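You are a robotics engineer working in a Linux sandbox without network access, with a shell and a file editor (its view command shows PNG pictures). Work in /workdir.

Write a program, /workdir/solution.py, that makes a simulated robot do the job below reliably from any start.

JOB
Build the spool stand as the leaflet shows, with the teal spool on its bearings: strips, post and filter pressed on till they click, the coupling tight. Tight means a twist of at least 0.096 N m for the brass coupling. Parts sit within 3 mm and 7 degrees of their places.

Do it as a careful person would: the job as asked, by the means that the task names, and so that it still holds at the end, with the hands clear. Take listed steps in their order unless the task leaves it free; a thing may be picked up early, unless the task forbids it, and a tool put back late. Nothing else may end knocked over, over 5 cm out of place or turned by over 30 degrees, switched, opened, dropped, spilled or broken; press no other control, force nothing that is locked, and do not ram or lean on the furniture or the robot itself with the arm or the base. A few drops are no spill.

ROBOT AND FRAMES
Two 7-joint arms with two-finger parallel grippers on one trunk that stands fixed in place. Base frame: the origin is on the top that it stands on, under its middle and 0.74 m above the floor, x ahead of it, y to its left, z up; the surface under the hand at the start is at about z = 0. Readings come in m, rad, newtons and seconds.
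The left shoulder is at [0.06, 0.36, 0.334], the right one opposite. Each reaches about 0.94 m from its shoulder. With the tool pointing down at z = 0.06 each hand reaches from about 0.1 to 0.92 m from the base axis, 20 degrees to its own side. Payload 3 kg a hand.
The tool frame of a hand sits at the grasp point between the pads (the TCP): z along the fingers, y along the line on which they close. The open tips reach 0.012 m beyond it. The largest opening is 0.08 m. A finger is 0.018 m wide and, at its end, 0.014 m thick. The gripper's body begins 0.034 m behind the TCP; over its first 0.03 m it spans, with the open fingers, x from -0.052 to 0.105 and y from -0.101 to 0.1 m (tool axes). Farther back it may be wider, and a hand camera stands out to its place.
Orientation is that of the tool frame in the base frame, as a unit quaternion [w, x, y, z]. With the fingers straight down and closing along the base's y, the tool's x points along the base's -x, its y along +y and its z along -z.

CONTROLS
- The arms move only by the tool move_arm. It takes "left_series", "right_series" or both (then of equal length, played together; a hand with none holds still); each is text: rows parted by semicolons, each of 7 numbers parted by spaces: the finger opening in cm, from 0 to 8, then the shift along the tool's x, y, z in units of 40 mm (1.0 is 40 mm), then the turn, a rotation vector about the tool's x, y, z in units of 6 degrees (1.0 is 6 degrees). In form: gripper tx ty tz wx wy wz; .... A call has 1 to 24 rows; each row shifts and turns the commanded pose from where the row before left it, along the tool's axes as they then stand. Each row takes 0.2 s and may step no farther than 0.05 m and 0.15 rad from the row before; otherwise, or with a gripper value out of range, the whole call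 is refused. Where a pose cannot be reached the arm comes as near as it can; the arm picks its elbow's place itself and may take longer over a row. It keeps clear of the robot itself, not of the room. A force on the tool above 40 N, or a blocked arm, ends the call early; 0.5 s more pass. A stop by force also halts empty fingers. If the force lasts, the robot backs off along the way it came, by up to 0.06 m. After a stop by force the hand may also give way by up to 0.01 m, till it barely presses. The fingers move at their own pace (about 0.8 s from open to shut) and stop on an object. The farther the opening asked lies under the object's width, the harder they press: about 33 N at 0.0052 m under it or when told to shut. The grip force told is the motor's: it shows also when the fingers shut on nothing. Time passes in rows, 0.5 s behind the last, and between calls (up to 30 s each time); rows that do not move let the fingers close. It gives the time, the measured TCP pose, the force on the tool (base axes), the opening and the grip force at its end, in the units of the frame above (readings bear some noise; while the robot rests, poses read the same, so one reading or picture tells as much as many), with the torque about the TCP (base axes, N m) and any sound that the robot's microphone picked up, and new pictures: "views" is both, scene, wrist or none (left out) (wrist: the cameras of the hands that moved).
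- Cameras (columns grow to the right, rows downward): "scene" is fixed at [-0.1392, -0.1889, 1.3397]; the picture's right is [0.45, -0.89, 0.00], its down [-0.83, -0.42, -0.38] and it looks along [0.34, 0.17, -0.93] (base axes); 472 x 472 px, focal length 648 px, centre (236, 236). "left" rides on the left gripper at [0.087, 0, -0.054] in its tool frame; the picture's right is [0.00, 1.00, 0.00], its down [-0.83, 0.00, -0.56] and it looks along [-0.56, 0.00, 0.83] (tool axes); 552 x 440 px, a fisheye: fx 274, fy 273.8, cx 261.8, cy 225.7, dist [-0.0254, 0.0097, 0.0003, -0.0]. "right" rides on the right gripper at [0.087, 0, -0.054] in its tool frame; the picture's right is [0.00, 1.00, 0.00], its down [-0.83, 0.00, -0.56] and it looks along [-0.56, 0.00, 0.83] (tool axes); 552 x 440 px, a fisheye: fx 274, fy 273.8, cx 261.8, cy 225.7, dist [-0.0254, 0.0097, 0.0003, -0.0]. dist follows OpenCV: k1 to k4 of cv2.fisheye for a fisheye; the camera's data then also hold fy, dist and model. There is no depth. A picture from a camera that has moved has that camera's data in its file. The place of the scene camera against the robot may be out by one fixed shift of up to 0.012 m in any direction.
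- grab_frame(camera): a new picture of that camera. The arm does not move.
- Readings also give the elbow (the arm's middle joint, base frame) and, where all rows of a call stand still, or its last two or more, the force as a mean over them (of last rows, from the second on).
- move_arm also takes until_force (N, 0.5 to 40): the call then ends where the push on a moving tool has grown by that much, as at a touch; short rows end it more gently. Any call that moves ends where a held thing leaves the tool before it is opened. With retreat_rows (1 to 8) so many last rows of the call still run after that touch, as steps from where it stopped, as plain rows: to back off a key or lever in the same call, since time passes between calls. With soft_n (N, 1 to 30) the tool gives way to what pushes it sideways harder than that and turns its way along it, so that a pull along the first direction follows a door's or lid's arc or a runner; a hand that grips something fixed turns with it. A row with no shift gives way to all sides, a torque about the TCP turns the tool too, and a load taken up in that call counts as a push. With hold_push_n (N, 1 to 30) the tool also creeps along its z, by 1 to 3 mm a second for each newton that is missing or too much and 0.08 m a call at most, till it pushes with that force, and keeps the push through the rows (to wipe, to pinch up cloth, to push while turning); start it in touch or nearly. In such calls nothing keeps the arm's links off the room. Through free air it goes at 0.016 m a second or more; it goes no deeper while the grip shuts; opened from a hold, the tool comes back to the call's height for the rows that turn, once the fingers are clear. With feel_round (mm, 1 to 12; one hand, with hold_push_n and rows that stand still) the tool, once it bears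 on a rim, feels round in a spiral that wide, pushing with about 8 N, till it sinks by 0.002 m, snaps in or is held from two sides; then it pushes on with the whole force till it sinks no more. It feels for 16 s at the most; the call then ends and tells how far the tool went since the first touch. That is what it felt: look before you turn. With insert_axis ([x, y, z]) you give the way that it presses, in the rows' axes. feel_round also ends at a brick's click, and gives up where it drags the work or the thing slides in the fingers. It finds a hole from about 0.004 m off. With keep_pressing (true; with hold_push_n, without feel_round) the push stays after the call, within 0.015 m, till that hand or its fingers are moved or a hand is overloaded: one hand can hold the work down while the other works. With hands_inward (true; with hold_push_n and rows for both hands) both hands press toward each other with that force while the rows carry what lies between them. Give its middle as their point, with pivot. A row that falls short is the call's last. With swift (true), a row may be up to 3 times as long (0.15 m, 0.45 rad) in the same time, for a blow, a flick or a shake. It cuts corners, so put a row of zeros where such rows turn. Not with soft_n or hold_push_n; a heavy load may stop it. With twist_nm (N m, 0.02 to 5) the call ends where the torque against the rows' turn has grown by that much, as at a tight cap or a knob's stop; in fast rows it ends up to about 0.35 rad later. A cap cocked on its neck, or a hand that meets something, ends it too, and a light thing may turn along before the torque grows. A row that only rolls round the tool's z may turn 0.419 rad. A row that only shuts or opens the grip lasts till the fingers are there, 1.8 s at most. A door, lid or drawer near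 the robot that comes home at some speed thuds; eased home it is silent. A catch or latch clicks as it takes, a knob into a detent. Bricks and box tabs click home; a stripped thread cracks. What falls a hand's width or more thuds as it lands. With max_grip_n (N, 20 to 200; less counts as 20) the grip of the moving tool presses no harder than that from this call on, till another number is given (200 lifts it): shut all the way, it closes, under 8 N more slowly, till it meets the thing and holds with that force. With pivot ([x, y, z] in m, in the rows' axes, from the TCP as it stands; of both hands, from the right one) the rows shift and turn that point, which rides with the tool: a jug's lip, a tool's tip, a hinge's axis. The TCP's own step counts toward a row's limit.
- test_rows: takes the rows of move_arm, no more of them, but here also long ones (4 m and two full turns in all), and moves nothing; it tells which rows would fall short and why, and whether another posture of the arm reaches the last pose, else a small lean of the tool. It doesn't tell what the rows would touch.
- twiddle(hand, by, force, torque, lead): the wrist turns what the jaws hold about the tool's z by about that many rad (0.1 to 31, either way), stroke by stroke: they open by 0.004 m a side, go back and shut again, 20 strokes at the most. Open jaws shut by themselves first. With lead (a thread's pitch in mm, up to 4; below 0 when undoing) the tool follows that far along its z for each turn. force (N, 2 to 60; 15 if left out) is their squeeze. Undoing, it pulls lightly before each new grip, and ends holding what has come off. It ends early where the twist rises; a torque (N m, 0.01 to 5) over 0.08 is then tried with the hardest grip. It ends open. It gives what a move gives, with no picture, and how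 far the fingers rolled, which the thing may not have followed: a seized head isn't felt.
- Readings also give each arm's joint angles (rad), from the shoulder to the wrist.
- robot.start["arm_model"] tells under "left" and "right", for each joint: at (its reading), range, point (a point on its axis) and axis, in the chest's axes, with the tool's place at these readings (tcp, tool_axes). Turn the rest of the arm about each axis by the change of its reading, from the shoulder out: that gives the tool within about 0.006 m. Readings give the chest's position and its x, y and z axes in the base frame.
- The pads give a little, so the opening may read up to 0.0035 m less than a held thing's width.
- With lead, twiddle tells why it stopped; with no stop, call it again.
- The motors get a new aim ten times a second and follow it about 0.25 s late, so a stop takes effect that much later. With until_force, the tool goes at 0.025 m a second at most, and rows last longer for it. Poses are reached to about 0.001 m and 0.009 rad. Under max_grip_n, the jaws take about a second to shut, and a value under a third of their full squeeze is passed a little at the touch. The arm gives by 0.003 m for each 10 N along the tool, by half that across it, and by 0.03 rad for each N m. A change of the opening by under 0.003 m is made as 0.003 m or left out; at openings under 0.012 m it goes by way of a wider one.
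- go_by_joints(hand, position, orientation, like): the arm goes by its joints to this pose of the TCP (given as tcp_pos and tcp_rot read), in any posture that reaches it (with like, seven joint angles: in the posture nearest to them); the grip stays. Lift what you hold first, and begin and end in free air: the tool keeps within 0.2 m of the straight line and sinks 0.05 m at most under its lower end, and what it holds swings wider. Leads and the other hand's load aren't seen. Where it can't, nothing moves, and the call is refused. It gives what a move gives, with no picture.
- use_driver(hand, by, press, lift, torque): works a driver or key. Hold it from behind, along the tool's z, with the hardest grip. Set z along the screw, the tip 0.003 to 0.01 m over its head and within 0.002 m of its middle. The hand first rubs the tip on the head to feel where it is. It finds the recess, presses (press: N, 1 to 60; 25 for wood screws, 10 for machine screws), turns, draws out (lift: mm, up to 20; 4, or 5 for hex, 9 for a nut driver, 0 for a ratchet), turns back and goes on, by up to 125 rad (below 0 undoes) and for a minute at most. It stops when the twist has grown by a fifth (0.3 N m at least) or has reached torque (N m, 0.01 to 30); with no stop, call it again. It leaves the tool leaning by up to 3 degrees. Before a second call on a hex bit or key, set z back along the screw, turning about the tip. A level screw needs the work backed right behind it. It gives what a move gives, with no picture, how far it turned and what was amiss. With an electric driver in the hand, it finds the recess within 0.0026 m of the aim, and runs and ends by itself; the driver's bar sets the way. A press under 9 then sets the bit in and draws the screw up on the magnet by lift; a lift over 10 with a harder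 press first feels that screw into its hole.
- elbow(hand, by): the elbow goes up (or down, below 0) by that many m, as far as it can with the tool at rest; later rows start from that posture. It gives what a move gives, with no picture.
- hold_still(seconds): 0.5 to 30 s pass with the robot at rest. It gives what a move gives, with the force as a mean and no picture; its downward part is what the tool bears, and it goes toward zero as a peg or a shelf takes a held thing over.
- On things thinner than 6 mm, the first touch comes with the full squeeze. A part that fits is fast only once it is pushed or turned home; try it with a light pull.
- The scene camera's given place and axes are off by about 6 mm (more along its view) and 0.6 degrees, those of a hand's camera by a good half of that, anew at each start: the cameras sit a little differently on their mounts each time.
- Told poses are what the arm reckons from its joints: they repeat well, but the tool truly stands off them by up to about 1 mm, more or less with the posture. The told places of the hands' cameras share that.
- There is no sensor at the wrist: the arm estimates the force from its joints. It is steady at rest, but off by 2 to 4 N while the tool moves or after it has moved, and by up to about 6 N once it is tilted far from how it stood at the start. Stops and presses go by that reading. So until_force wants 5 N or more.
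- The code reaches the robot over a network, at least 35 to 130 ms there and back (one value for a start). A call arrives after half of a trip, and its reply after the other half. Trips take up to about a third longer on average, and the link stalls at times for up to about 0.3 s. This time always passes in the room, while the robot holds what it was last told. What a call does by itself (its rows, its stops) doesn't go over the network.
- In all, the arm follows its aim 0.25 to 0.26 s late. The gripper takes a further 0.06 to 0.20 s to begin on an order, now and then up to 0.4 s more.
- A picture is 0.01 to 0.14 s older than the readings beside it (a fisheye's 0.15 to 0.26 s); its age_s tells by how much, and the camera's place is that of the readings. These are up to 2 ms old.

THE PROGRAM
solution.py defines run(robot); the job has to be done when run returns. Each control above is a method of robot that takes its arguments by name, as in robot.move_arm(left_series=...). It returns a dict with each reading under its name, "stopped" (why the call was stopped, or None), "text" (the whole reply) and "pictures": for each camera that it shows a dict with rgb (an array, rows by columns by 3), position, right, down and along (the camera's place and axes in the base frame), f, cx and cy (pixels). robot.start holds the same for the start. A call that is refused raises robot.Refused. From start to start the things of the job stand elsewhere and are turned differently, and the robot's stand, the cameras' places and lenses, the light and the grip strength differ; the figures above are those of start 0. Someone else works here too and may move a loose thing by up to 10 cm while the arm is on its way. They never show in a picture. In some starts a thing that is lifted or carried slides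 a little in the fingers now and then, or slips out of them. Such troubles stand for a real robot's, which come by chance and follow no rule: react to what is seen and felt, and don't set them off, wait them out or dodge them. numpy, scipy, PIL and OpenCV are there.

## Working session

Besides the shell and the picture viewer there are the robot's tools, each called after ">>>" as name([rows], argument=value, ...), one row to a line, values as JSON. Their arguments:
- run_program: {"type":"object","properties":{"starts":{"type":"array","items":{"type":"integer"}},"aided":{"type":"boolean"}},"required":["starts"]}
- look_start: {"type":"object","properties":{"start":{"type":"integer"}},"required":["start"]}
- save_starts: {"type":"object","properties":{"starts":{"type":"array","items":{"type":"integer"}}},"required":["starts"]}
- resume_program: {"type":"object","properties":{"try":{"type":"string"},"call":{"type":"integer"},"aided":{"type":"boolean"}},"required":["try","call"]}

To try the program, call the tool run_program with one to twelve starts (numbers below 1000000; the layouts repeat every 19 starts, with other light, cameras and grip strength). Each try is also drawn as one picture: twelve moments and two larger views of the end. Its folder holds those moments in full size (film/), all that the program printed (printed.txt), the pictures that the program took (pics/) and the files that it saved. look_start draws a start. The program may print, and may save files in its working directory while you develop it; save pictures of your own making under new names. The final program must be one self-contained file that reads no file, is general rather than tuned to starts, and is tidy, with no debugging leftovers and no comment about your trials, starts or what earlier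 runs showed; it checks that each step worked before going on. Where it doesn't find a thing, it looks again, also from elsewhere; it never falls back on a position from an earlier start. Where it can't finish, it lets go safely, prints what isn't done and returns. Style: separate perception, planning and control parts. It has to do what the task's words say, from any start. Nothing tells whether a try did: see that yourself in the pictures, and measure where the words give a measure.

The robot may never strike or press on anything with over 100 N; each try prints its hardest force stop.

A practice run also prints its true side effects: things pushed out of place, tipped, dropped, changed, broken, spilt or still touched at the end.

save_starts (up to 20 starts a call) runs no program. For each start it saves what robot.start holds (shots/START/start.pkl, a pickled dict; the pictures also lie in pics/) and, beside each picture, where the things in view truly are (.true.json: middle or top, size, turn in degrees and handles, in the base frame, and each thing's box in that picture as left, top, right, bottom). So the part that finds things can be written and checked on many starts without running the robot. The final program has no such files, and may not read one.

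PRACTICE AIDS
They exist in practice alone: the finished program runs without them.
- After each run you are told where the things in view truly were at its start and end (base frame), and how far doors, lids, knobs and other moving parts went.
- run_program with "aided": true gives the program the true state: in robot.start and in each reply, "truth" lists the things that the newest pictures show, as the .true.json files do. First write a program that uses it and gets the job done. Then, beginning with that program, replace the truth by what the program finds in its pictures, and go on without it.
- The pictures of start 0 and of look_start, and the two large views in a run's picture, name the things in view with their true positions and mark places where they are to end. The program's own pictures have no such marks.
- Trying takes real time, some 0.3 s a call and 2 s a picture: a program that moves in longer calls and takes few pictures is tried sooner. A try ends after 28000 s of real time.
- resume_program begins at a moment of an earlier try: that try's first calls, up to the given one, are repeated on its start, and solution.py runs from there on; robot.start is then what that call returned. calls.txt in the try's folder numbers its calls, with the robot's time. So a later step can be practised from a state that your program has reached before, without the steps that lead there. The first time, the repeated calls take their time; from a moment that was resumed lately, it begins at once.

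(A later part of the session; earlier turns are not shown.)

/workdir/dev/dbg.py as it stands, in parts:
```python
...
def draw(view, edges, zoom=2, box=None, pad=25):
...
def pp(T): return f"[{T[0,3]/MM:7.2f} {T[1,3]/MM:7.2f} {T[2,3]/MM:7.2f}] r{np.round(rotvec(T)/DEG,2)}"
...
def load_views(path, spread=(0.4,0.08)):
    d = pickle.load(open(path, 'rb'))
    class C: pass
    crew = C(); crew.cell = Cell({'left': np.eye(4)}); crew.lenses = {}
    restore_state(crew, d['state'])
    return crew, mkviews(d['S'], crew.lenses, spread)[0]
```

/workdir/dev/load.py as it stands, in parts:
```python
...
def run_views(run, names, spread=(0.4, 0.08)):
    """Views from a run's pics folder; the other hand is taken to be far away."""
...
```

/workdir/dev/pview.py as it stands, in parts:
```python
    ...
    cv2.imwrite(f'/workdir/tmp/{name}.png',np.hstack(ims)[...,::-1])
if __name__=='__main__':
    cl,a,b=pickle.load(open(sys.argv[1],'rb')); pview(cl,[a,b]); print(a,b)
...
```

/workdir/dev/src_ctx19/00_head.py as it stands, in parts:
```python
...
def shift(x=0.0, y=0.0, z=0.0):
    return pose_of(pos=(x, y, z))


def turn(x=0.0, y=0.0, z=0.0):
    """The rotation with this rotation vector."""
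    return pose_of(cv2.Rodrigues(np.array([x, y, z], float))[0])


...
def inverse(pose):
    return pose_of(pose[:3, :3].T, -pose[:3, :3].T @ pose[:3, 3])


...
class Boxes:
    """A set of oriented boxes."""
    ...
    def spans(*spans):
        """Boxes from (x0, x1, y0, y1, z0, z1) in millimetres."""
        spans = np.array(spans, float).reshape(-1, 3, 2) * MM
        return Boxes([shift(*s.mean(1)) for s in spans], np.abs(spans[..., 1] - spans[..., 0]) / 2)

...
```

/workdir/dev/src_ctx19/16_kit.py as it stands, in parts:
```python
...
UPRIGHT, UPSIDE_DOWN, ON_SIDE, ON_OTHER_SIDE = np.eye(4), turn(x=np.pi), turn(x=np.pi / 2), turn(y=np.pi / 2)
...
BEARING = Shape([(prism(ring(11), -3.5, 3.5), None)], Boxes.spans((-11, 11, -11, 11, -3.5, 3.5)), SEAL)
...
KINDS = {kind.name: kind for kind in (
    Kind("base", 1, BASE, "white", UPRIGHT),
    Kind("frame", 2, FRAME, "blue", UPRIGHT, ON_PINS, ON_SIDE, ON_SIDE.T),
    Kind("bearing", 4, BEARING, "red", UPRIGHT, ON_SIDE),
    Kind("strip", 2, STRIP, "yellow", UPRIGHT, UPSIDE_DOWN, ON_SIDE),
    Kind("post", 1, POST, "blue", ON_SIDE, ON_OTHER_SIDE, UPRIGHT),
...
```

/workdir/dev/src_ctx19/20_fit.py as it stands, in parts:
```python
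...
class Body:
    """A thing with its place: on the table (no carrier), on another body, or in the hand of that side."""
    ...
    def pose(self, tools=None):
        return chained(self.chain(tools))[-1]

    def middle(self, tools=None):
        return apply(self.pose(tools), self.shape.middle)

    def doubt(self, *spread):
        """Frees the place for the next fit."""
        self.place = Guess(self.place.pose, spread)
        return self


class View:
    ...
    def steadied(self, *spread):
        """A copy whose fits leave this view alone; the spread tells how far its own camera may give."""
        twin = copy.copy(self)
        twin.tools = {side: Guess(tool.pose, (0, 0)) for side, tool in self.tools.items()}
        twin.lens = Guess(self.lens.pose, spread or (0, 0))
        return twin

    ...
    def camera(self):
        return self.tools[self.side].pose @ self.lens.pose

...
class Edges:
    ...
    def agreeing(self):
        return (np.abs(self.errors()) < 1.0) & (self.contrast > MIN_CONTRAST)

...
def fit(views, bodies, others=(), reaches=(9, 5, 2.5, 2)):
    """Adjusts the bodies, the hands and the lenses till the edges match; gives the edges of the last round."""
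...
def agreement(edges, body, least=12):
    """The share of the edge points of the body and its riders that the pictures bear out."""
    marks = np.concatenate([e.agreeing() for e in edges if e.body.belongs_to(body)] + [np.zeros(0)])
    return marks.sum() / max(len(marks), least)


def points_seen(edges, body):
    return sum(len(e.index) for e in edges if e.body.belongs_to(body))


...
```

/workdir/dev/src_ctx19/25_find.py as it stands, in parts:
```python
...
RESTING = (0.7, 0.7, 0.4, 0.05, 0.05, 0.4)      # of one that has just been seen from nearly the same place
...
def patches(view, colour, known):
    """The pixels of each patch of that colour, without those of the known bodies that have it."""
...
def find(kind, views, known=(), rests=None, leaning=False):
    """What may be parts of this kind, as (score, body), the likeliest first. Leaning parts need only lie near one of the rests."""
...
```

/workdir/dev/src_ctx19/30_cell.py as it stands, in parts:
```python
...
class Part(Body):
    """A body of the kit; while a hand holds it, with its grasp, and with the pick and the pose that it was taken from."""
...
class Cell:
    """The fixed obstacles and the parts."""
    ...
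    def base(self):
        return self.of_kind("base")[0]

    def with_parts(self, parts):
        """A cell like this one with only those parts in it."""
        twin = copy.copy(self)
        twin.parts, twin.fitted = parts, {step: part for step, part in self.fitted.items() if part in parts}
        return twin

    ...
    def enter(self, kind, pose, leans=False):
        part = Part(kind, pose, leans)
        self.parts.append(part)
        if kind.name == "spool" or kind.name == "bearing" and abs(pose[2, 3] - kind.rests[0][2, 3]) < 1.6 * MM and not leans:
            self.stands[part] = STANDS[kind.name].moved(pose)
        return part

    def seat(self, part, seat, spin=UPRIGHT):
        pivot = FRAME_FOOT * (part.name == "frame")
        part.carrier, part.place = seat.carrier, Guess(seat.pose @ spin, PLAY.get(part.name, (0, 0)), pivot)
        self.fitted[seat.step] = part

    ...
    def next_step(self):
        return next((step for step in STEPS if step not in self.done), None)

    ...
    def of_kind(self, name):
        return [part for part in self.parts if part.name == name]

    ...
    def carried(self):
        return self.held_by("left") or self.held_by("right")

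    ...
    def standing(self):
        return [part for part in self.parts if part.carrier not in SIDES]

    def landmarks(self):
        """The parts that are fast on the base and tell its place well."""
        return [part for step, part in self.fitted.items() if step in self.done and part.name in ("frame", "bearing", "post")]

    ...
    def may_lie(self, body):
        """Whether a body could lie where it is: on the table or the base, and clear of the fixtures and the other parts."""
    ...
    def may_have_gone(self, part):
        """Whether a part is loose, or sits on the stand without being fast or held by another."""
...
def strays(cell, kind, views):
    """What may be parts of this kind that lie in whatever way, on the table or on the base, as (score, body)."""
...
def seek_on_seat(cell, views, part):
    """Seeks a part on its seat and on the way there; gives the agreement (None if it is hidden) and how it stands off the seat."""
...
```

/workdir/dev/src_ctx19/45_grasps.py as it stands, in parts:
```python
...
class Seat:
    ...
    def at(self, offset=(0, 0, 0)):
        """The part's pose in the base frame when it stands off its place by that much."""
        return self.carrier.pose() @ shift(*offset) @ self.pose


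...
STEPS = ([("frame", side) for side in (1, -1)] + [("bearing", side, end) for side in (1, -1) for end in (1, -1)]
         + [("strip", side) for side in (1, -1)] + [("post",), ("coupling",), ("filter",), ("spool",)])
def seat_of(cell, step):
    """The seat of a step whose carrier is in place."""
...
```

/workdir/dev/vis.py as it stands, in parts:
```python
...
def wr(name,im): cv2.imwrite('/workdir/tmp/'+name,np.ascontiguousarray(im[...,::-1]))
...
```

```bash
cd /workdir; export OMP_NUM_THREADS=1 OPENBLAS_NUM_THREADS=1; cat > dev/t_gone.py <<'EOF'
exec(open('dev/load.py').read())
out=[]
for run in sys.argv[2:]:
    for f in sorted(glob.glob(f'runs/{run}/fits/*.pkl')):
        d=pickle.load(open(f,'rb'))['state']
        if not any(k[0]=='frame' for k in d['done']) or ('strip',-1) in d['done'] or len(pickle.load(open(f,'rb'))['S'])<1: continue
        crew,V=load_views(f); c=crew.cell
        if min(np.linalg.norm(v.camera[:3,3]-c.base.middle()) for v in V)>0.2: continue
        held=c.carried()
        near=held is None or np.linalg.norm(held.middle(V[0].tools)-c.base.middle())<0.16
        e=fit(V,[c.base.doubt(*RESTING),*c.landmarks()],c.parts)
        if agreement(e,c.base,100)<0.6 or not near: continue
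        V=[v.steadied() for v in V]
        for st in STEPS[:6]:
            if st in c.done and c.may_have_gone(c.fitted[st]):
                p=c.fitted[st]; t=time.process_time(); s,o=seek_on_seat(c,V,p); n=points_seen(fit(V,[p],c.parts,(2,)),p)
                out.append((run,f[-14:],st,True,s,n,held and held.name,len(V),time.process_time()-t))
            elif st[0]=='bearing' and st not in c.fitted and ('frame',st[1]) in c.done and st!=c.next_step():
                tr=c.with_parts(c.parts+[Part(KINDS['bearing'],UPRIGHT)]); tr.seat(tr.parts[-1],seat_of(tr,st)); p=tr.parts[-1]
                t=time.process_time(); s,o=seek_on_seat(tr,V,p); n=points_seen(fit(V,[p],tr.parts,(2,)),p)
                out.append((run,f[-14:],st,False,s,n,held and held.name,len(V),time.process_time()-t))
pickle.dump(out,open(sys.argv[1],'wb'))
EOF
time (python3 dev/t_gone.py /tmp/g1.pkl 091_start123 091_start28 091_start36 091_start93 082_start17 082_start47 082_start66 081_start85 & python3 dev/t_gone.py /tmp/g2.pkl 080_start24 080_start26 080_start46 080_start48 080_start49 080_start50 080_start53 080_start55 080_start56 080_start74; wait)
python3 - <<'EOF'
import pickle,numpy as np
o=pickle.load(open('/tmp/g1.pkl','rb'))+pickle.load(open('/tmp/g2.pkl','rb'))
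for kind in('frame','bearing'):
  for there in (True,False):
    r=[x for x in o if x[2][0]==kind and x[3]==there]
    if not r: continue
    s=np.array([x[4] for x in r if x[4] is not None])
    print(kind,there,len(r),'hidden',len(r)-len(s),np.histogram(s,[-1,0,.1,.2,.3,.4,.5,.7,1.01])[0], 't',np.mean([x[8] for x in r]))
for x in o:
    if x[3] and x[4] is not None and x[4]<0.3: print(x)
EOF
```

```text
frame True 541 hidden 28 [  0   0   0   0   0   0  28 485] t 0.09142980391866955
bearing True 1112 hidden 863 [  0   0   0   8   2   1   3 235] t 0.021502023243705187
bearing False 915 hidden 541 [  0  21 288  59   6   0   0   0] t 0.06348698815081974
('080_start48', '0510_right.pkl', ('bearing', 1, 1), True, np.float64(0.2554545454545455), 39, 'bearing', 2, 0.14385577599999522)
('080_start48', '0514_right.pkl', ('bearing', 1, 1), True, np.float64(0.2781818181818182), 39, 'bearing', 2, 0.13799300400000192)
('080_start48', '0518_right.pkl', ('bearing', 1, 1), True, np.float64(0.23906976744186045), 39, 'bearing', 2, 0.15331598899999932)
('080_start48', '0527_right.pkl', ('bearing', 1, 1), True, np.float64(0.28558139534883725), 39, 'bearing', 2, 0.15195489900000325)
('080_start48', '0531_right.pkl', ('bearing', 1, 1), True, np.float64(0.28558139534883725), 39, 'bearing', 2, 0.14497171499999695)
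('080_start48', '0540_right.pkl', ('bearing', 1, 1), True, np.float64(0.28558139534883725), 39, 'bearing', 2, 0.15441954900001065)
('080_start48', '0544_right.pkl', ('bearing', 1, 1), True, np.float64(0.28558139534883725), 39, 'bearing', 2, 0.15489635899999143)
('080_start55', '0937_right.pkl', ('bearing', 1, -1), True, np.float64(0.27906976744186046), 40, 'strip', 2, 0.0988913380000156)
real	3m4.755s
user	5m19.736s
sys	0m2.746s
```

```bash
cd /workdir; export OMP_NUM_THREADS=1 OPENBLAS_NUM_THREADS=1; cat > /tmp/t.py <<'EOF'
exec(open('dev/load.py').read())
o=pickle.load(open('/tmp/g1.pkl','rb'))+pickle.load(open('/tmp/g2.pkl','rb'))
ims=[]
for x in o:
    if x[3] and x[2][0]=='bearing' and x[4] is not None and x[4]<0.7 and x[1][:4] not in('0514','0518','0527','0531','0540'):
        print(x)
        crew,V=load_views(f'runs/{x[0]}/fits/{x[1]}'); c=crew.cell
        fit(V,[c.base.doubt(*RESTING),*c.landmarks()],c.parts); p=c.fitted[x[2]]
        e=fit([v for v in V],[p],c.parts,(2,))
        for v in V:
            if any(k.view is v for k in e): ims.append(cv2.resize(draw(v,e,300,pad=18),(300,300)))
while len(ims)%5: ims.append(ims[0]*0)
wr('/tmp/a.png',np.vstack([np.hstack(ims[i:i+5]) for i in range(0,len(ims),5)]))
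EOF
python3 /tmp/t.py; grep -n "def wr" -A3 dev/vis.py
```

```text
('091_start36', '0762_right.pkl', ('bearing', 1, -1), True, np.float64(0.625), 41, 'strip', 2, 0.11713038599999948)
('091_start36', '0766_right.pkl', ('bearing', 1, -1), True, np.float64(0.475), 40, 'strip', 2, 0.12500595699999906)
('082_start47', '0760_right.pkl', ('bearing', 1, -1), True, np.float64(0.6081081081081081), 72, None, 3, 0.23233219899999824)
('082_start47', '0863_right.pkl', ('bearing', 1, -1), True, np.float64(0.6153846153846154), 39, None, 1, 0.10887270199999932)
('080_start48', '0510_right.pkl', ('bearing', 1, 1), True, np.float64(0.2554545454545455), 39, 'bearing', 2, 0.14385577599999522)
('080_start48', '0544_right.pkl', ('bearing', 1, 1), True, np.float64(0.28558139534883725), 39, 'bearing', 2, 0.15489635899999143)
('080_start48', '0550_right.pkl', ('bearing', 1, 1), True, np.float64(0.3), 39, None, 2, 0.15583774999998923)
('080_start55', '0937_right.pkl', ('bearing', 1, 1), True, np.float64(0.3103448275862069), 29, 'strip', 2, 0.09351926600001548)
('080_start55', '0937_right.pkl', ('bearing', 1, -1), True, np.float64(0.27906976744186046), 40, 'strip', 2, 0.0988913380000156)
20:def wr(name,im): cv2.imwrite('/workdir/tmp/'+name,np.ascontiguousarray(im[...,::-1]))
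21-def grid(ims,n):
22-    h=max(i.shape[0] for i in ims); w=max(i.shape[1] for i in ims)
23-    ims=[np.pad(i,((0,h-i.shape[0]),(0,w-i.shape[1]),(0,0))) for i in ims]
```

View /tmp/a.png

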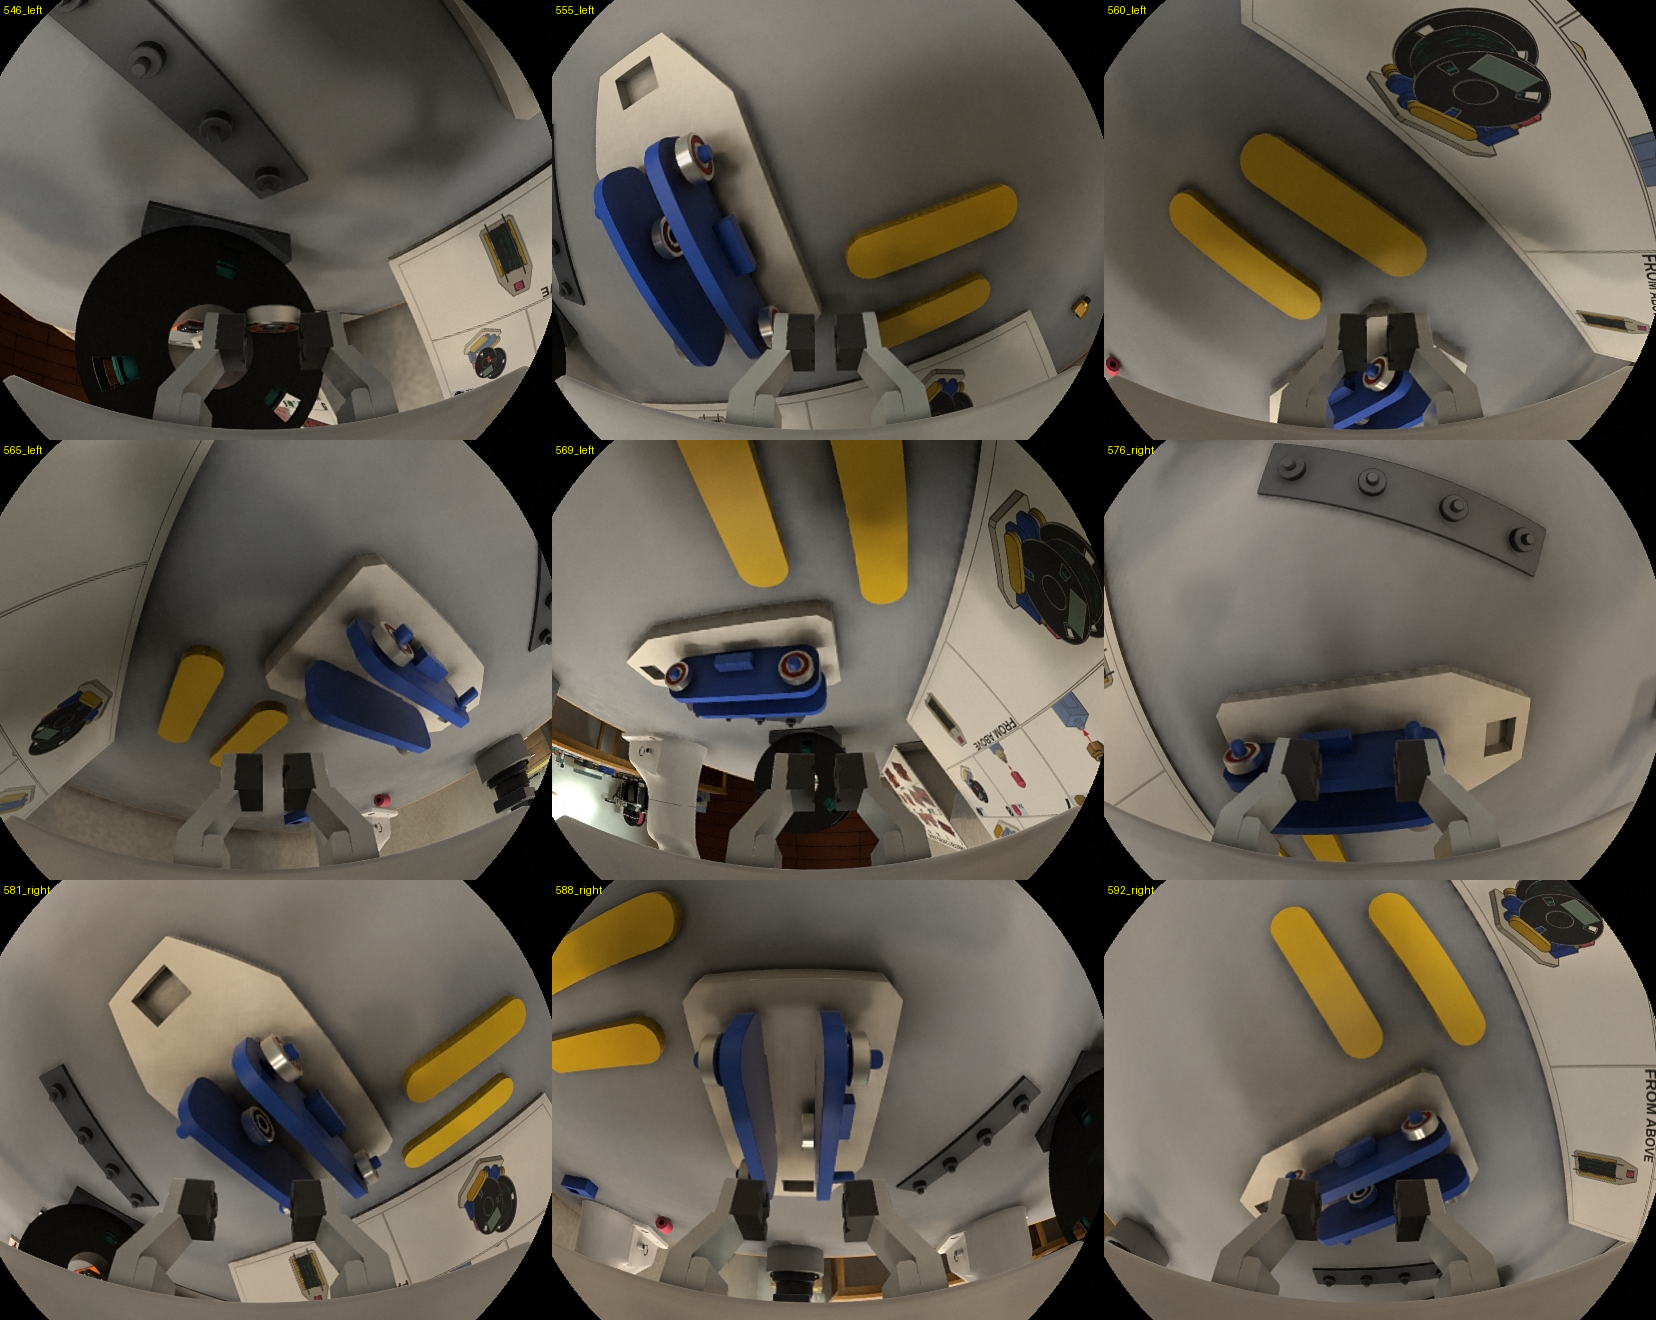

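```bash
cd /workdir; export OMP_NUM_THREADS=1 OPENBLAS_NUM_THREADS=1; sed -i "s#wr('/tmp/a.png'#wr('a.png'#" /tmp/t.py; python3 /tmp/t.py >/dev/null; ls -la tmp/a.png
```

```text
-rw-r--r-- 1 agent agent 873103 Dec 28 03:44 tmp/a.png
```

View /workdir/tmp/a.png

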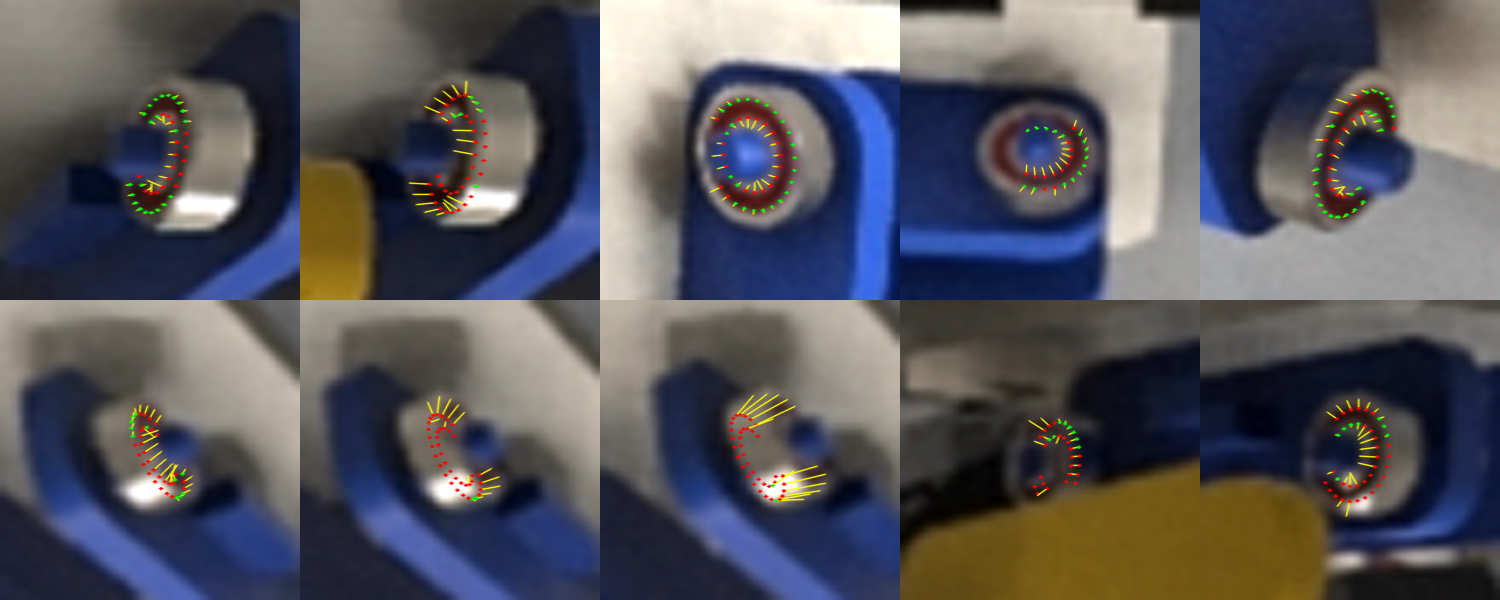

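```bash
cd /workdir; export OMP_NUM_THREADS=1 OPENBLAS_NUM_THREADS=1; sed -n 1,100p dev/src/20_fit.py; cat > dev/t_138.py <<'EOF'
exec(open('dev/load.py').read())
R='094_start138'
def cell138(V):
    c=Cell({'left':np.eye(4)}); c.left_edge,c.far_edge=0.6,0.75; c.fixtures=Boxes.spans((560,800,-200,200,0,100))
    s,b=find(KINDS['base'],V)[0]; c.enter(KINDS['base'],b.pose())
    for st in STEPS[:5]:
        st=st if st!=STEPS[4] else st
        p=Part(KINDS[st[0]],UPRIGHT); c.parts.append(p); c.seat(p,seat_of(c,st)); c.done.add(st)
    return c
if __name__=='__main__':
    V=run_views(R,['555_left','560_left','565_left','569_left','576_right','581_right','588_right','592_right'])
    c=cell138(V); e=fit(V,[c.base,*c.landmarks()],c.parts,(14,9,5,2.5,2)); print(pp(c.base.pose()),[round(agreement(e,p),2) for p in c.parts])
    for v in V: v.lens.prior=v.lens.pose; v.lens.spread=v.lens.spread*1e-4
    for name,W in (('L',V[:4]),('R',V[4:])):
        W=[v.steadied(.7,.1) for v in W]
        for v in W:
            print(name,'patches',[(len(p),p.mean(0).round()) for p in patches(v,'red',c.standing())])
        for s,b in sorted(strays(c,KINDS['bearing'],W),key=lambda x:-x[0])[:4]: print(name,round(s,2),c.may_lie(b),pp(inverse(c.base.pose())@b.pose()),b.pose()[2,:3])
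EOF
python3 dev/t_138.py
```

```text
# ======================================================================================
# Perception: fitting shapes to pictures
# ======================================================================================

MIN_CONTRAST = 0.06     # the least step of a key that counts as an edge, in units of the table's brightness
EDGE_BIAS = 0.4         # by how many pixels all edges of a body may seem to lie too far out or in
BRIGHTNESS_KEYS = [COLOURS.index("white"), COLOURS.index("black")]
# For each colour: its hue, how far the hue may differ, and the least saturation.
HUES = {"blue": (-134, 16, 0.33), "yellow": (46, 10, 0.42), "pink": (-9, 12, 0.35), "brass": (41, 13, 0.33),
        "red": (4, 16, 0.14), "teal": (175, 16, 0.3), "orange": (30, 10, 0.3)}


class Guess:
    """A pose that a fit may shift, and turn about its pivot; the spread (mm and degrees, in its carrier's axes) tells how readily."""

    def __init__(self, pose, spread, pivot=(0, 0, 0)):
        self.pose, self.prior, self.pivot = pose, pose, pivot
        self.spread = np.maximum(np.repeat(spread, 6 // len(spread)) * np.repeat([MM, DEG], 3), 1e-7)

    def offset(self):
        return np.r_[apply(self.pose - self.prior, self.pivot), rotvec(self.pose[:3, :3] @ self.prior[:3, :3].T)]

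    def change(self, step):
        pivot = apply(self.pose, self.pivot)
        self.pose = shift(*pivot + step[:3]) @ turn(*step[3:]) @ shift(*-pivot) @ self.pose


def chained(chain):
    """The poses in the base frame of guesses that each ride on the one before."""
    return list(itertools.accumulate((guess.pose for guess in chain), np.matmul))


class Body:
    """A thing with its place: on the table (no carrier), on another body, or in the hand of that side."""

    def __init__(self, shape, pose, spread=(0, 0), carrier=None):
        self.shape, self.carrier, self.place = shape, carrier, Guess(pose, spread)

    def chain(self, tools):
        if isinstance(self.carrier, Body):
            return self.carrier.chain(tools) + [self.place]
        return ([tools[self.carrier]] if self.carrier else []) + [self.place]

    def belongs_to(self, other):
        """Whether this is the other body or rides on it."""
        return self is other or isinstance(self.carrier, Body) and self.carrier.belongs_to(other)

    def pose(self, tools=None):
        return chained(self.chain(tools))[-1]

    def middle(self, tools=None):
        return apply(self.pose(tools), self.shape.middle)

    def doubt(self, *spread):
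        """Frees the place for the next fit."""
        self.place = Guess(self.place.pose, spread)
        return self


class View:
    """A picture of a hand's camera, with the places of both hands at that moment."""

    def __init__(self, picture, side, lens, tools, openings):
        self.side, self.lens, self.tools, self.openings = side, lens, tools, openings
        self.centre = np.array([picture["cx"], picture["cy"]])
        self.focal = np.array([picture["f"], picture["fy"]])
        self.distortion = np.r_[picture["dist"][::-1], 1]
        self.image = self.balanced(picture["rgb"])
        self.size = np.array(self.image.shape[1::-1])
        self.keyed = {}
        red, green, blue = cv2.GaussianBlur(self.image, (0, 0), 0.8).transpose(2, 0, 1)
        top, least = np.max([red, green, blue], 0), np.min([red, green, blue], 0)
        self.hue = np.degrees(np.arctan2(np.sqrt(3) * (green - blue), 2 * red - green - blue))
        self.saturation, self.brightness = (top - least) / (top + 0.15), (red + green + blue) / 3

    @staticmethod
    def balanced(rgb):
        """The picture scaled so that its commonest grey, the table's, is one in each colour."""
        image = np.asarray(rgb, np.float32)
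        sample = cv2.blur(image, (5, 5))[20:340:6, 70:-70:6].reshape(-1, 3) + 1
        tint = sample / sample.mean(1, keepdims=True)
        grey = np.ones(3)
        for width in (0.3, 0.15, 0.08):
            grey = np.median(tint[np.argsort(np.abs(tint - grey).max(1))[:int(len(tint) * (0.3 + width))]], 0)
        return image / (grey * np.median(sample.mean(1))).astype(np.float32)

    def steadied(self, *spread):
        """A copy whose fits leave this view alone; the spread tells how far its own camera may give."""
        twin = copy.copy(self)
        twin.tools = {side: Guess(tool.pose, (0, 0)) for side, tool in self.tools.items()}
        twin.lens = Guess(self.lens.pose, spread or (0, 0))
        return twin

    def key(self, colour):
        if colour not in self.keyed:
            self.keyed[colour] = self.image @ np.array(KEYS[colour], np.float32)
        return self.keyed[colour]

    def masks(self, colour):
        """The pixels of that colour, by one or more thresholds."""Traceback (most recent call last):
  File "/workdir/dev/t_138.py", line 12, in <module>
    c=cell138(V); e=fit(V,[c.base,*c.landmarks()],c.parts,(14,9,5,2.5,2)); print(pp(c.base.pose()),[round(agreement(e,p),2) for p in c.parts])
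  File "/workdir/dev/t_138.py", line 5, in cell138
    s,b=find(KINDS['base'],V)[0]; c.enter(KINDS['base'],b.pose())
        ~~~~~~~~~~~~~~~~~~~~~^^^
IndexError: list index out of range
```

```bash
cd /workdir; export OMP_NUM_THREADS=1 OPENBLAS_NUM_THREADS=1; sed -i "s/s,b=find(KINDS\['base'\],V)\[0\]; c.enter(KINDS\['base'\],b.pose())/c.enter(KINDS['base'],shift(.360,-.022)@turn(z=89*DEG))/" dev/t_138.py; python3 dev/t_138.py
```

```text
[ 360.80  -22.90    0.06] r[-0.09 -0.12 89.19] [np.float64(0.81), np.float64(0.76), np.float64(0.75), np.float64(0.7), np.float64(0.71), np.float64(0.0)]
L patches [(129, array([116., 239.]))]
L patches [(149, array([426., 120.])), (41, array([537., 328.])), (210, array([  9., 366.]))]
L patches [(56, array([ 47., 276.])), (219, array([382., 360.]))]
L patches [(110, array([501., 192.])), (78, array([535., 296.])), (37, array([408., 299.])), (97, array([348., 329.])), (170, array([465., 338.])), (331, array([159., 337.])), (103, array([339., 337.])), (565, array([171., 378.])), (30, array([ 77., 342.])), (30, array([423., 348.])), (169, array([368., 355.])), (68, array([464., 370.])), (565, array([277., 406.])), (114, array([ 88., 379.])), (92, array([375., 378.])), (81, array([394., 388.]))]
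R patches [(220, array([137., 314.]))]
R patches [(36, array([476., 345.])), (133, array([ 87., 391.])), (41, array([318., 417.]))]
R patches [(263, array([112., 345.]))]
R patches [(83, array([483.,  64.])), (68, array([526., 294.]))]
```

```bash
cd /workdir; export OMP_NUM_THREADS=1 OPENBLAS_NUM_THREADS=1; cat > /tmp/t.py <<'EOF'
__name__='x'
exec(open('dev/t_138.py').read())
V=run_views(R,['555_left','560_left','565_left','569_left','576_right','581_right','588_right','592_right'])
c=cell138(V); print([ (k,p.middle()) for k,p in c.fitted.items()])
print([(k,seat_of(c,k).at()[:3,3]) for k in STEPS[2:6]])
EOF
python3 /tmp/t.py
```

```text
[(('frame', 1), array([0.386, 0.002, 0.028])), (('frame', -1), array([ 0.386, -0.047,  0.028])), (('bearing', 1, 1), array([0.341, 0.004, 0.038])), (('bearing', 1, -1), array([0.432, 0.002, 0.038])), (('bearing', -1, 1), array([ 0.431, -0.049,  0.038]))]
[(('bearing', 1, 1), array([0.341, 0.004, 0.038])), (('bearing', 1, -1), array([0.432, 0.002, 0.038])), (('bearing', -1, 1), array([ 0.431, -0.049,  0.038])), (('bearing', -1, -1), array([ 0.34 , -0.047,  0.038]))]
```

```bash
cd /workdir; export OMP_NUM_THREADS=1 OPENBLAS_NUM_THREADS=1; cat > /tmp/t.py <<'EOF'
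__name__='x'
exec(open('dev/t_138.py').read())
V=run_views(R,['555_left','560_left','565_left','569_left','576_right','581_right','588_right','592_right'])
c=cell138(V)
e=fit(V,[c.base,*c.of_kind('frame')],c.parts,(14,9,5,2.5,2))
for v in V: v.lens.prior=v.lens.pose; v.lens.spread=v.lens.spread*1e-4
W=[v.steadied(.7,.1) for v in V]
for p in c.of_kind('bearing'): print(seek_on_seat(c,W,p))
e=fit(V,[c.base,*c.landmarks()],c.parts)
b=Body(BEARING,c.base.pose()@shift(-0.009,-0.008,0.025)@turn(y=np.pi/2),(3,10,.5,2,2,2))
e2=fit(W,[b],c.parts,(20,14,10,6,3,2)); print(agreement(e2,b),pp(inverse(c.base.pose())@b.pose()),[(len(k.index),k.agreeing().mean().round(2)) for k in e2])
ims=[cv2.resize(draw(v,e2,300,pad=25),(300,300)) for v in W if any(k.view is v for k in e2)]+[cv2.resize(draw(v,[k for k in e if k.body.name=='bearing'],300,pad=25),(300,300)) for v in V if any(k.view is v and k.body.name=='bearing' for k in e)]
while len(ims)%5: ims.append(ims[0]*0)
wr('a.png',np.vstack([np.hstack(ims[i:i+5]) for i in range(0,len(ims),5)]))
EOF
python3 /tmp/t.py
```

```text
(np.float64(0.7622950819672131), array([-0.   , -0.001,  0.   ,  0.022,  0.005, -0.   ]))
(np.float64(0.74375), array([-0.   , -0.   ,  0.   ,  0.018, -0.005,  0.   ]))
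(None, array([0., 0., 0., 0., 0., 0.]))
0.1956521739130435 [  -7.73   -8.19   25.03] r[ 0.07 89.95 -0.07] [(21, np.float64(0.19)), (48, np.float64(0.21)), (23, np.float64(0.17))]
```

View /workdir/tmp/a.png

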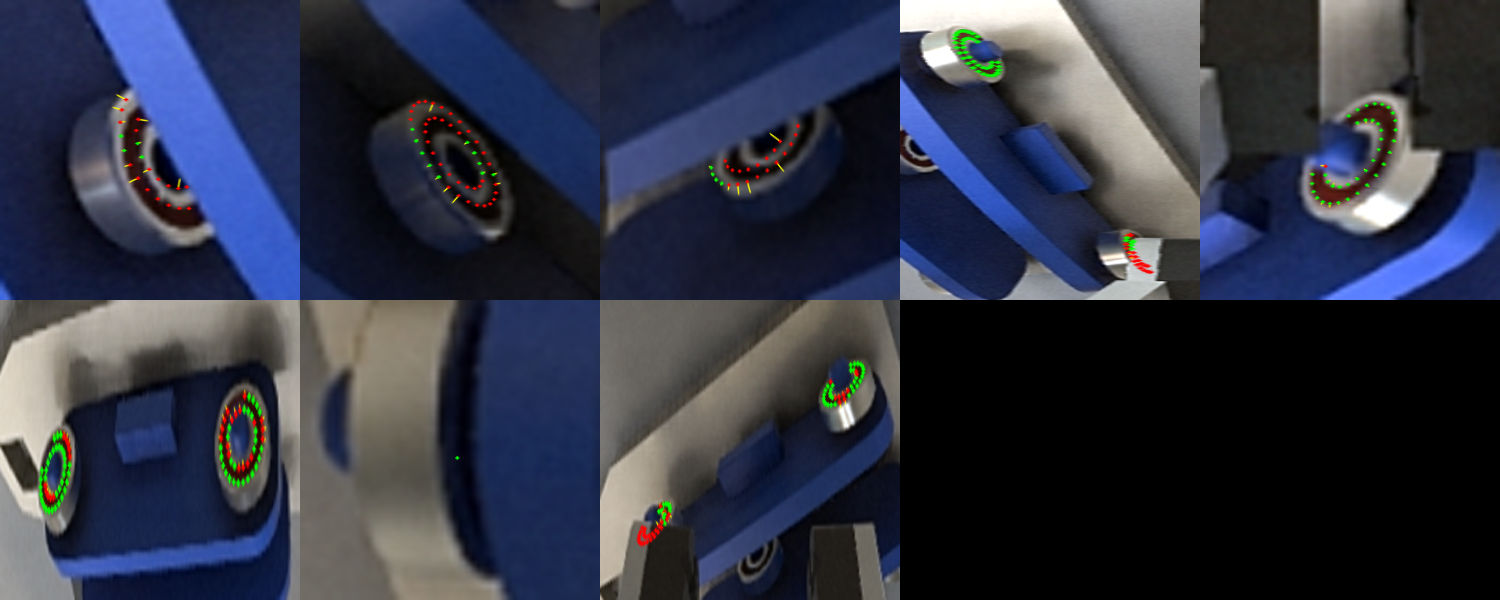

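```bash
cd /workdir; cat dev/src/60_arm.py; grep -n "class Clearance" -A110 dev/src/40_kin.py | head -190; cat dev/x_drop.py
```

```text
# ======================================================================================
# Control: moving one arm
# ======================================================================================

class Link:
    """The line to the robot; keeps its latest readings and counts the clicks that it has heard."""

    def __init__(self, robot):
        self.robot = robot
        self.readings = dict(robot.start)
        self.clicks = 0

    def call(self, name, **arguments):
        try:
            reply = getattr(self.robot, name)(**arguments)
        except self.robot.Refused as refusal:
            raise Trouble(f"{name} was refused: {refusal}") from None
        self.readings.update(reply)
        self.clicks += bool(re.search(r"heard:.*(snap|click)", reply.get("text", "")))
        return reply


class Arm:
    """One arm: its readings, its grip and its straight and joint moves."""

    def __init__(self, link, side):
        self.link, self.side = link, side
        self.kinematics = Kinematics(side, link.readings)
        self.aim = self.pose            # the commanded pose, as far as it can be told
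        self.grip = self.opening        # the opening last commanded
        self.way_out = []               # the poses by which the hand gets out of close quarters

    def reading(self, name):
        return np.array(self.link.readings[f"{self.side}_{name}"])

    @property
    def pose(self):
        return pose_of(Rotation.from_quat(np.roll(self.reading("tcp_rot"), -1)).as_matrix(), self.reading("tcp_pos"))

    @property
    def joints(self):
        return self.reading("joint angles")

    @property
    def opening(self):
        return float(self.reading("gripper_width"))

    def check_grip(self):
        if self.grip == 0 and self.opening < 3 * MM:
            raise Trouble(f"the {self.side} hand is shut and empty")

    def play(self, poses, grips=None, **options):
        """Sends the poses as rows; gives the last reply."""
        rows, before = [], self.aim
        for pose, grip in zip(poses, grips or [self.grip] * len(poses)):
            step = inverse(before) @ pose
            numbers = [np.clip(grip * 100, 0, 8), *step[:3, 3] / 0.04, *rotvec(step) / (6 * DEG)]
            rows.append(" ".join(f"{n:.5f}" for n in numbers))
            before, self.grip = pose, grip
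        for first in range(0, len(rows), 24):
            reply = self.link.call("move_arm", **{f"{self.side}_series": "; ".join(rows[first:first + 24])}, **options)
            if reply["stopped"]:
                break
        distance, angle = apart(self.pose, before)
        gave_way = reply["stopped"] or distance > 12 * MM or angle > 4 * DEG
        self.aim = blend(before, self.pose, 1 if gave_way else 0.4)
        self.check_grip()
        return reply

    def line(self, *goals, step=0.025, **options):
        """Moves straight through the goals, by this step for each row."""
        poses = [p for a, b in zip((self.aim, *goals), goals) for p in between(a, b, step, min(0.12, step * 12))]
        return self.play(poses, **options)

    def reach(self, *goals, **options):
        """A straight move that has to arrive."""
        reply = self.line(*goals, **options)
        distance, angle = apart(self.pose, goals[-1])
        if reply["stopped"] or distance > 5 * MM or angle > 3 * DEG:
            raise Trouble(f"the {self.side} arm ended {distance / MM:.0f} mm short: {reply['stopped']}")

    def creep(self, goal, run):
        """Comes to the goal along the run (a shift in the base frame) in short moves, each of which sharpens the aim."""
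        for share in np.linspace(1, 0, 5):
            self.reach(shift(*-share * np.asarray(run)) @ goal, step=0.006)

    def advance(self, vector, step=0.002, **options):
        """Shifts the hand by a vector in the base frame."""
        return self.line(shift(*vector) @ self.aim, step=step, **options)

    def set_grip(self, opening, force=200):
        """Opens or shuts the fingers and waits for them."""
        return self.play([self.aim] * 2, [opening] * 2, max_grip_n=force)

    def leave(self):
        """Gets out of close quarters, slowly at first."""
        way, self.way_out = self.way_out, []
        if way:
            self.line(between(self.aim, way[0], 0.02, 1)[0], step=0.005)
            self.line(*way)

    def twiddle(self, angle, torque, pitch):
        """Turns what is between the fingers along its thread and opens them; tells whether it met the torque."""
        reply = self.link.call("twiddle", hand=self.side, by=angle, force=20, torque=torque, lead=pitch / MM)
        self.aim, self.grip = self.pose, self.opening
        return bool(reply["stopped"])

    def take_posture(self, joints):
        """Goes by the joints to this posture; tells whether the robot has found a way there."""
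        goal = self.kinematics.tool(joints)
        quaternion = np.roll(Rotation.from_matrix(goal[:3, :3]).as_quat(), 1)
        try:
            reply = self.link.call("go_by_joints", hand=self.side, position=goal[:3, 3].tolist(),
                                   orientation=quaternion.tolist(), like=joints.tolist())
        except Trouble:
            return False
        self.aim = self.pose if reply["stopped"] else goal
        self.check_grip()
        if reply["stopped"]:
            raise Trouble(f"the {self.side} arm was stopped on its way: {reply['stopped']}")
        return True

    def swing(self, path):
        """Goes by the joints through these postures, in short legs.

        A leg that is refused is cut up further. Rows come last, as in them the arm picks its elbow's place itself.
        """
        for before, posture in itertools.pairwise([self.joints, *path]):
            legs = int(np.ceil(np.abs((posture - before) / [0.7, 0.6, 0.9, 0.7, 1.2, 1.0, 1.8]).max()))
            for start, end in itertools.pairwise(np.linspace(before, posture, legs + 1)):
                if self.take_posture(end):
                    continue
                for joints in np.linspace(start, end, 7)[1:]:
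                    if not self.take_posture(joints):
                        self.reach(self.kinematics.tool(joints))


140:class Clearance:
141-    """Tells how far one arm, with its hand and load, stays from the room, itself and the other arm."""
142-
143-    def __init__(self, kinematics, opening, things, load=Boxes(), air=AIR, off_feet=ARM_MARGIN):
144-        """things: the boxes to avoid; load: boxes in the tool frame; air: the space in which paths keep the TCP."""
145-        self.kinematics, self.things = kinematics, things + (ARM_FOOT + UPPER_ARM).moved(shift(*kinematics.shoulder[:2] * (1, -1)))
146-        self.hand = PALM.grown(3 * MM) + finger_boxes(opening) + load
147-        self.feet, self.air = kinematics.feet.grown(off_feet), air
148-        self.far_hand, self.far_balls, self.hands_meet = Boxes(), np.zeros((0, 4)), False
149-
150-    def beside(self, other, joints, hands_meet=False):
151-        """The same, while the other arm stands in those postures."""
152-        both, frames = copy.copy(self), other.kinematics.frames(joints)
153-        both.far_hand = sum((other.hand.moved(tool) for tool in frames[:, 7]), Boxes())
154-        both.far_balls = np.vstack([np.c_[balls, LINK_BALLS[:, 4]] for balls in other.kinematics.balls(frames)])
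155-        both.hands_meet = hands_meet
156-        return both
157-
158-    def among(self, things):
159-        """The same among other things."""
160-        twin = copy.copy(self)
161-        twin.things = things
162-        return twin
163-
164-    def hand_to_boxes(self, tools, things, far=0.08):
165-        boxes = tools[:, None] @ self.hand.poses
166-        n, h, t = np.nonzero(things.distances(boxes[..., :3, 3]) - np.linalg.norm(self.hand.halves, axis=1)[:, None] < far)
167-        gaps = np.full(len(tools), far)
168-        if len(n):
169-            np.minimum.at(gaps, n, box_gaps(boxes[n, h], self.hand.halves[h], things.poses[t], things.halves[t]))
170-        return gaps
171-
172-    def hand_to_balls(self, tools, centres, radii):
173-        local = (centres - tools[:, None, :3, 3]) @ tools[:, :3, :3]
174-        return (self.hand.distances(local).min(-1) - radii).min(-1)
175-
176-    def of_hand(self, tools):
177-        """Clearance of the hand at these tool poses, up to 4 cm."""
178-        return self.hand_to_boxes(tools, self.things + self.feet, 0.04)
179-
180-    def of_arm(self, joints):
181-        """Clearance of the links in these postures; that of the arm from itself counts fourfold, as it is known well."""
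182-        frames = self.kinematics.frames(joints)
183-        balls, radii = self.kinematics.balls(frames), LINK_BALLS[:, 4] + ARM_MARGIN
184-        pairs = np.linalg.norm(balls[:, WRIST_BALLS, None] - balls[:, None, :4], axis=-1)
185-        return np.min([((self.things.near(balls, 0.15) + TABLE).distances(balls[:, 2:]).min(-1) - radii[2:]).min(-1),
186-                       (self.kinematics.foot.distances(balls[:, 12:]).min(-1) - radii[12:]).min(-1),
187-                       4 * (self.hand_to_balls(frames[:, 7], balls[:, :12], LINK_BALLS[:12, 4]) - 5 * MM),
188-                       4 * (pairs - LINK_BALLS[WRIST_BALLS, 4, None] - LINK_BALLS[:4, 4]).min((1, 2))], 0)
189-
190-    def from_other_arm(self, joints):
191-        """In these postures, the room that is left to the other arm and its hand beyond the least."""
192-        frames = self.kinematics.frames(joints)
193-        if not len(self.far_balls):
194-            return np.full(len(frames), np.inf)
195-        balls, tools, (centres, radii) = self.kinematics.balls(frames), frames[:, 7], (self.far_balls[:, :3], self.far_balls[:, 3])
196-        gaps = [(np.linalg.norm(balls[:, :, None] - centres, axis=-1) - LINK_BALLS[:, 4:] - radii).min((1, 2)) - ELBOW_ROOM,
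197-                (self.far_hand.distances(balls).min(-1) - LINK_BALLS[:, 4]).min(-1) - ARM_MARGIN,
198-                self.hand_to_balls(tools, centres[None], radii) - ARM_MARGIN]
199-        return np.min(gaps if self.hands_meet else gaps + [self.hand_to_boxes(tools, self.far_hand) - 0.01], 0)
200-
201-    def of(self, joints):
202-        """For each posture, the clearance from the room and that from the other arm."""
203-        alone = np.minimum(self.of_arm(joints), self.of_hand(self.kinematics.frames(joints)[:, 7]))
204-        return np.c_[alone, self.from_other_arm(joints)]
205-
206-
207-def waiting_postures(kinematics, rng):
208-    """Easy postures with the hand in the air on the arm's own side."""
209-    postures = []
210-    for farthest in [(0.62, 0.2, 0.6), (0.5, 0, 0.3)] * 600:
211-        place = rng.uniform((0.2, -0.3, 0.17), farthest) * (1, np.sign(kinematics.shoulder[1]), 1)
212-        tool = shift(*place + (0, kinematics.shoulder[1], 0)) @ turn(z=rng.uniform(-2, 2)) @ DOWN @ turn(y=rng.uniform(0, 0.5))
213-        postures += list(kinematics.postures(tool, 0.3)[:1])
214-    return np.array(postures)
215-
216-
217-class Line:
218-    """The postures with which an arm runs straight through some tool poses, and how awkward they are."""
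219-
220-    def __init__(self, clearance, postures, cost):
221-        self.clearance, self.postures, self.cost = clearance, postures, cost
222-        self.first, self.last = postures[0], postures[-1]
223-
224-    def last_balls(self):
225-        return self.clearance.kinematics.balls(self.clearance.kinematics.frames(self.last))[0]
226-
227-
228-def plan_lines(clearance, poses, near=None, tries=5, variety=0.15):
229-    """Lines through the poses whose postures differ by that much, the easiest first."""
230-    def links_gaps(postures):
231-        return np.minimum(clearance.of_arm(postures), clearance.from_other_arm(postures))
232-
233-    kinematics = clearance.kinematics
234-    ends = kinematics.postures(poses[-1])
235-    if not len(ends) or clearance.of_hand(np.array(poses)).min() < 0 or not len(kinematics.postures(poses[0])):
236-        return
237-    way = [poses[0]] + [p for a, b in zip(poses, poses[1:]) for p in between(a, b, 0.015, 0.12)]
238-    if clearance.of_hand(np.array(way)).min() < 0:
239-        return
240-    ends = ends[::1 + len(ends) // 60]
241-    gaps = links_gaps(ends)
242-    costs = kinematics.strain(ends) + 40 * np.maximum(0.02 - gaps, 0) + kinematics.aversion(poses[0])
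243-    if near is not None:
244-        costs = costs + 0.25 * np.linalg.norm(ends - near, axis=1)
245-    tried = []
246-    for index in np.argsort(costs):
247-        if len(tried) < tries and gaps[index] > 0 and all(np.abs(ends[index] - q).max() > variety for q in tried):
248-            tried.append(ends[index])
249-            back = kinematics.follow(ends[index], way[::-1])
250-            if back is not None and links_gaps(back).min() > 0 and kinematics.slack(back).min() > 0.05:
# ---- inject drops ----
MAX_TROUBLES = 40
DROP_P = 0.16; DROP_KINDS = ('frame', 'bearing', 'strip', 'post', 'coupling', 'filter')
_drng = np.random.default_rng(int(time.time())); DROPPED = set()
_call2 = Link.call
def _dropping(self, name, **kw):
    crew = CREW[0]
    part = crew and hasattr(crew, 'cell') and name == 'go_by_joints' and crew.cell.held_by(kw['hand'])
    if part and part.name in DROP_KINDS and crew.cell.next_step() not in DROPPED and crew.arms[kw['hand']].grip == 0 and _drng.random() < DROP_P:
        arm = crew.arms[kw['hand']]; way = np.array(kw['position']) - arm.pose[:3, 3]; way[2] = max(way[2], 0)
        if arm.pose[2, 3] > 0.1 and (arm.pose[2, 3] > 0.16 or np.linalg.norm(way) < 0.1):
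            DROPPED.add(crew.cell.next_step()); way = way * min(1, 0.1 / np.linalg.norm(way))
            log('INJECT drop', part.name, np.round(arm.pose[:3, 3], 3), np.round(way, 3)); print('inject', part.name)
            wide = min(arm.opening + 0.02, 0.08)
            arm.play([shift(*way * k / 4) @ arm.aim for k in range(1, 5)], [wide] * 4)
            arm.set_grip(0)
            raise Trouble('injected but not empty')
    return _call2(self, name, **kw)
Link.call = _dropping
```

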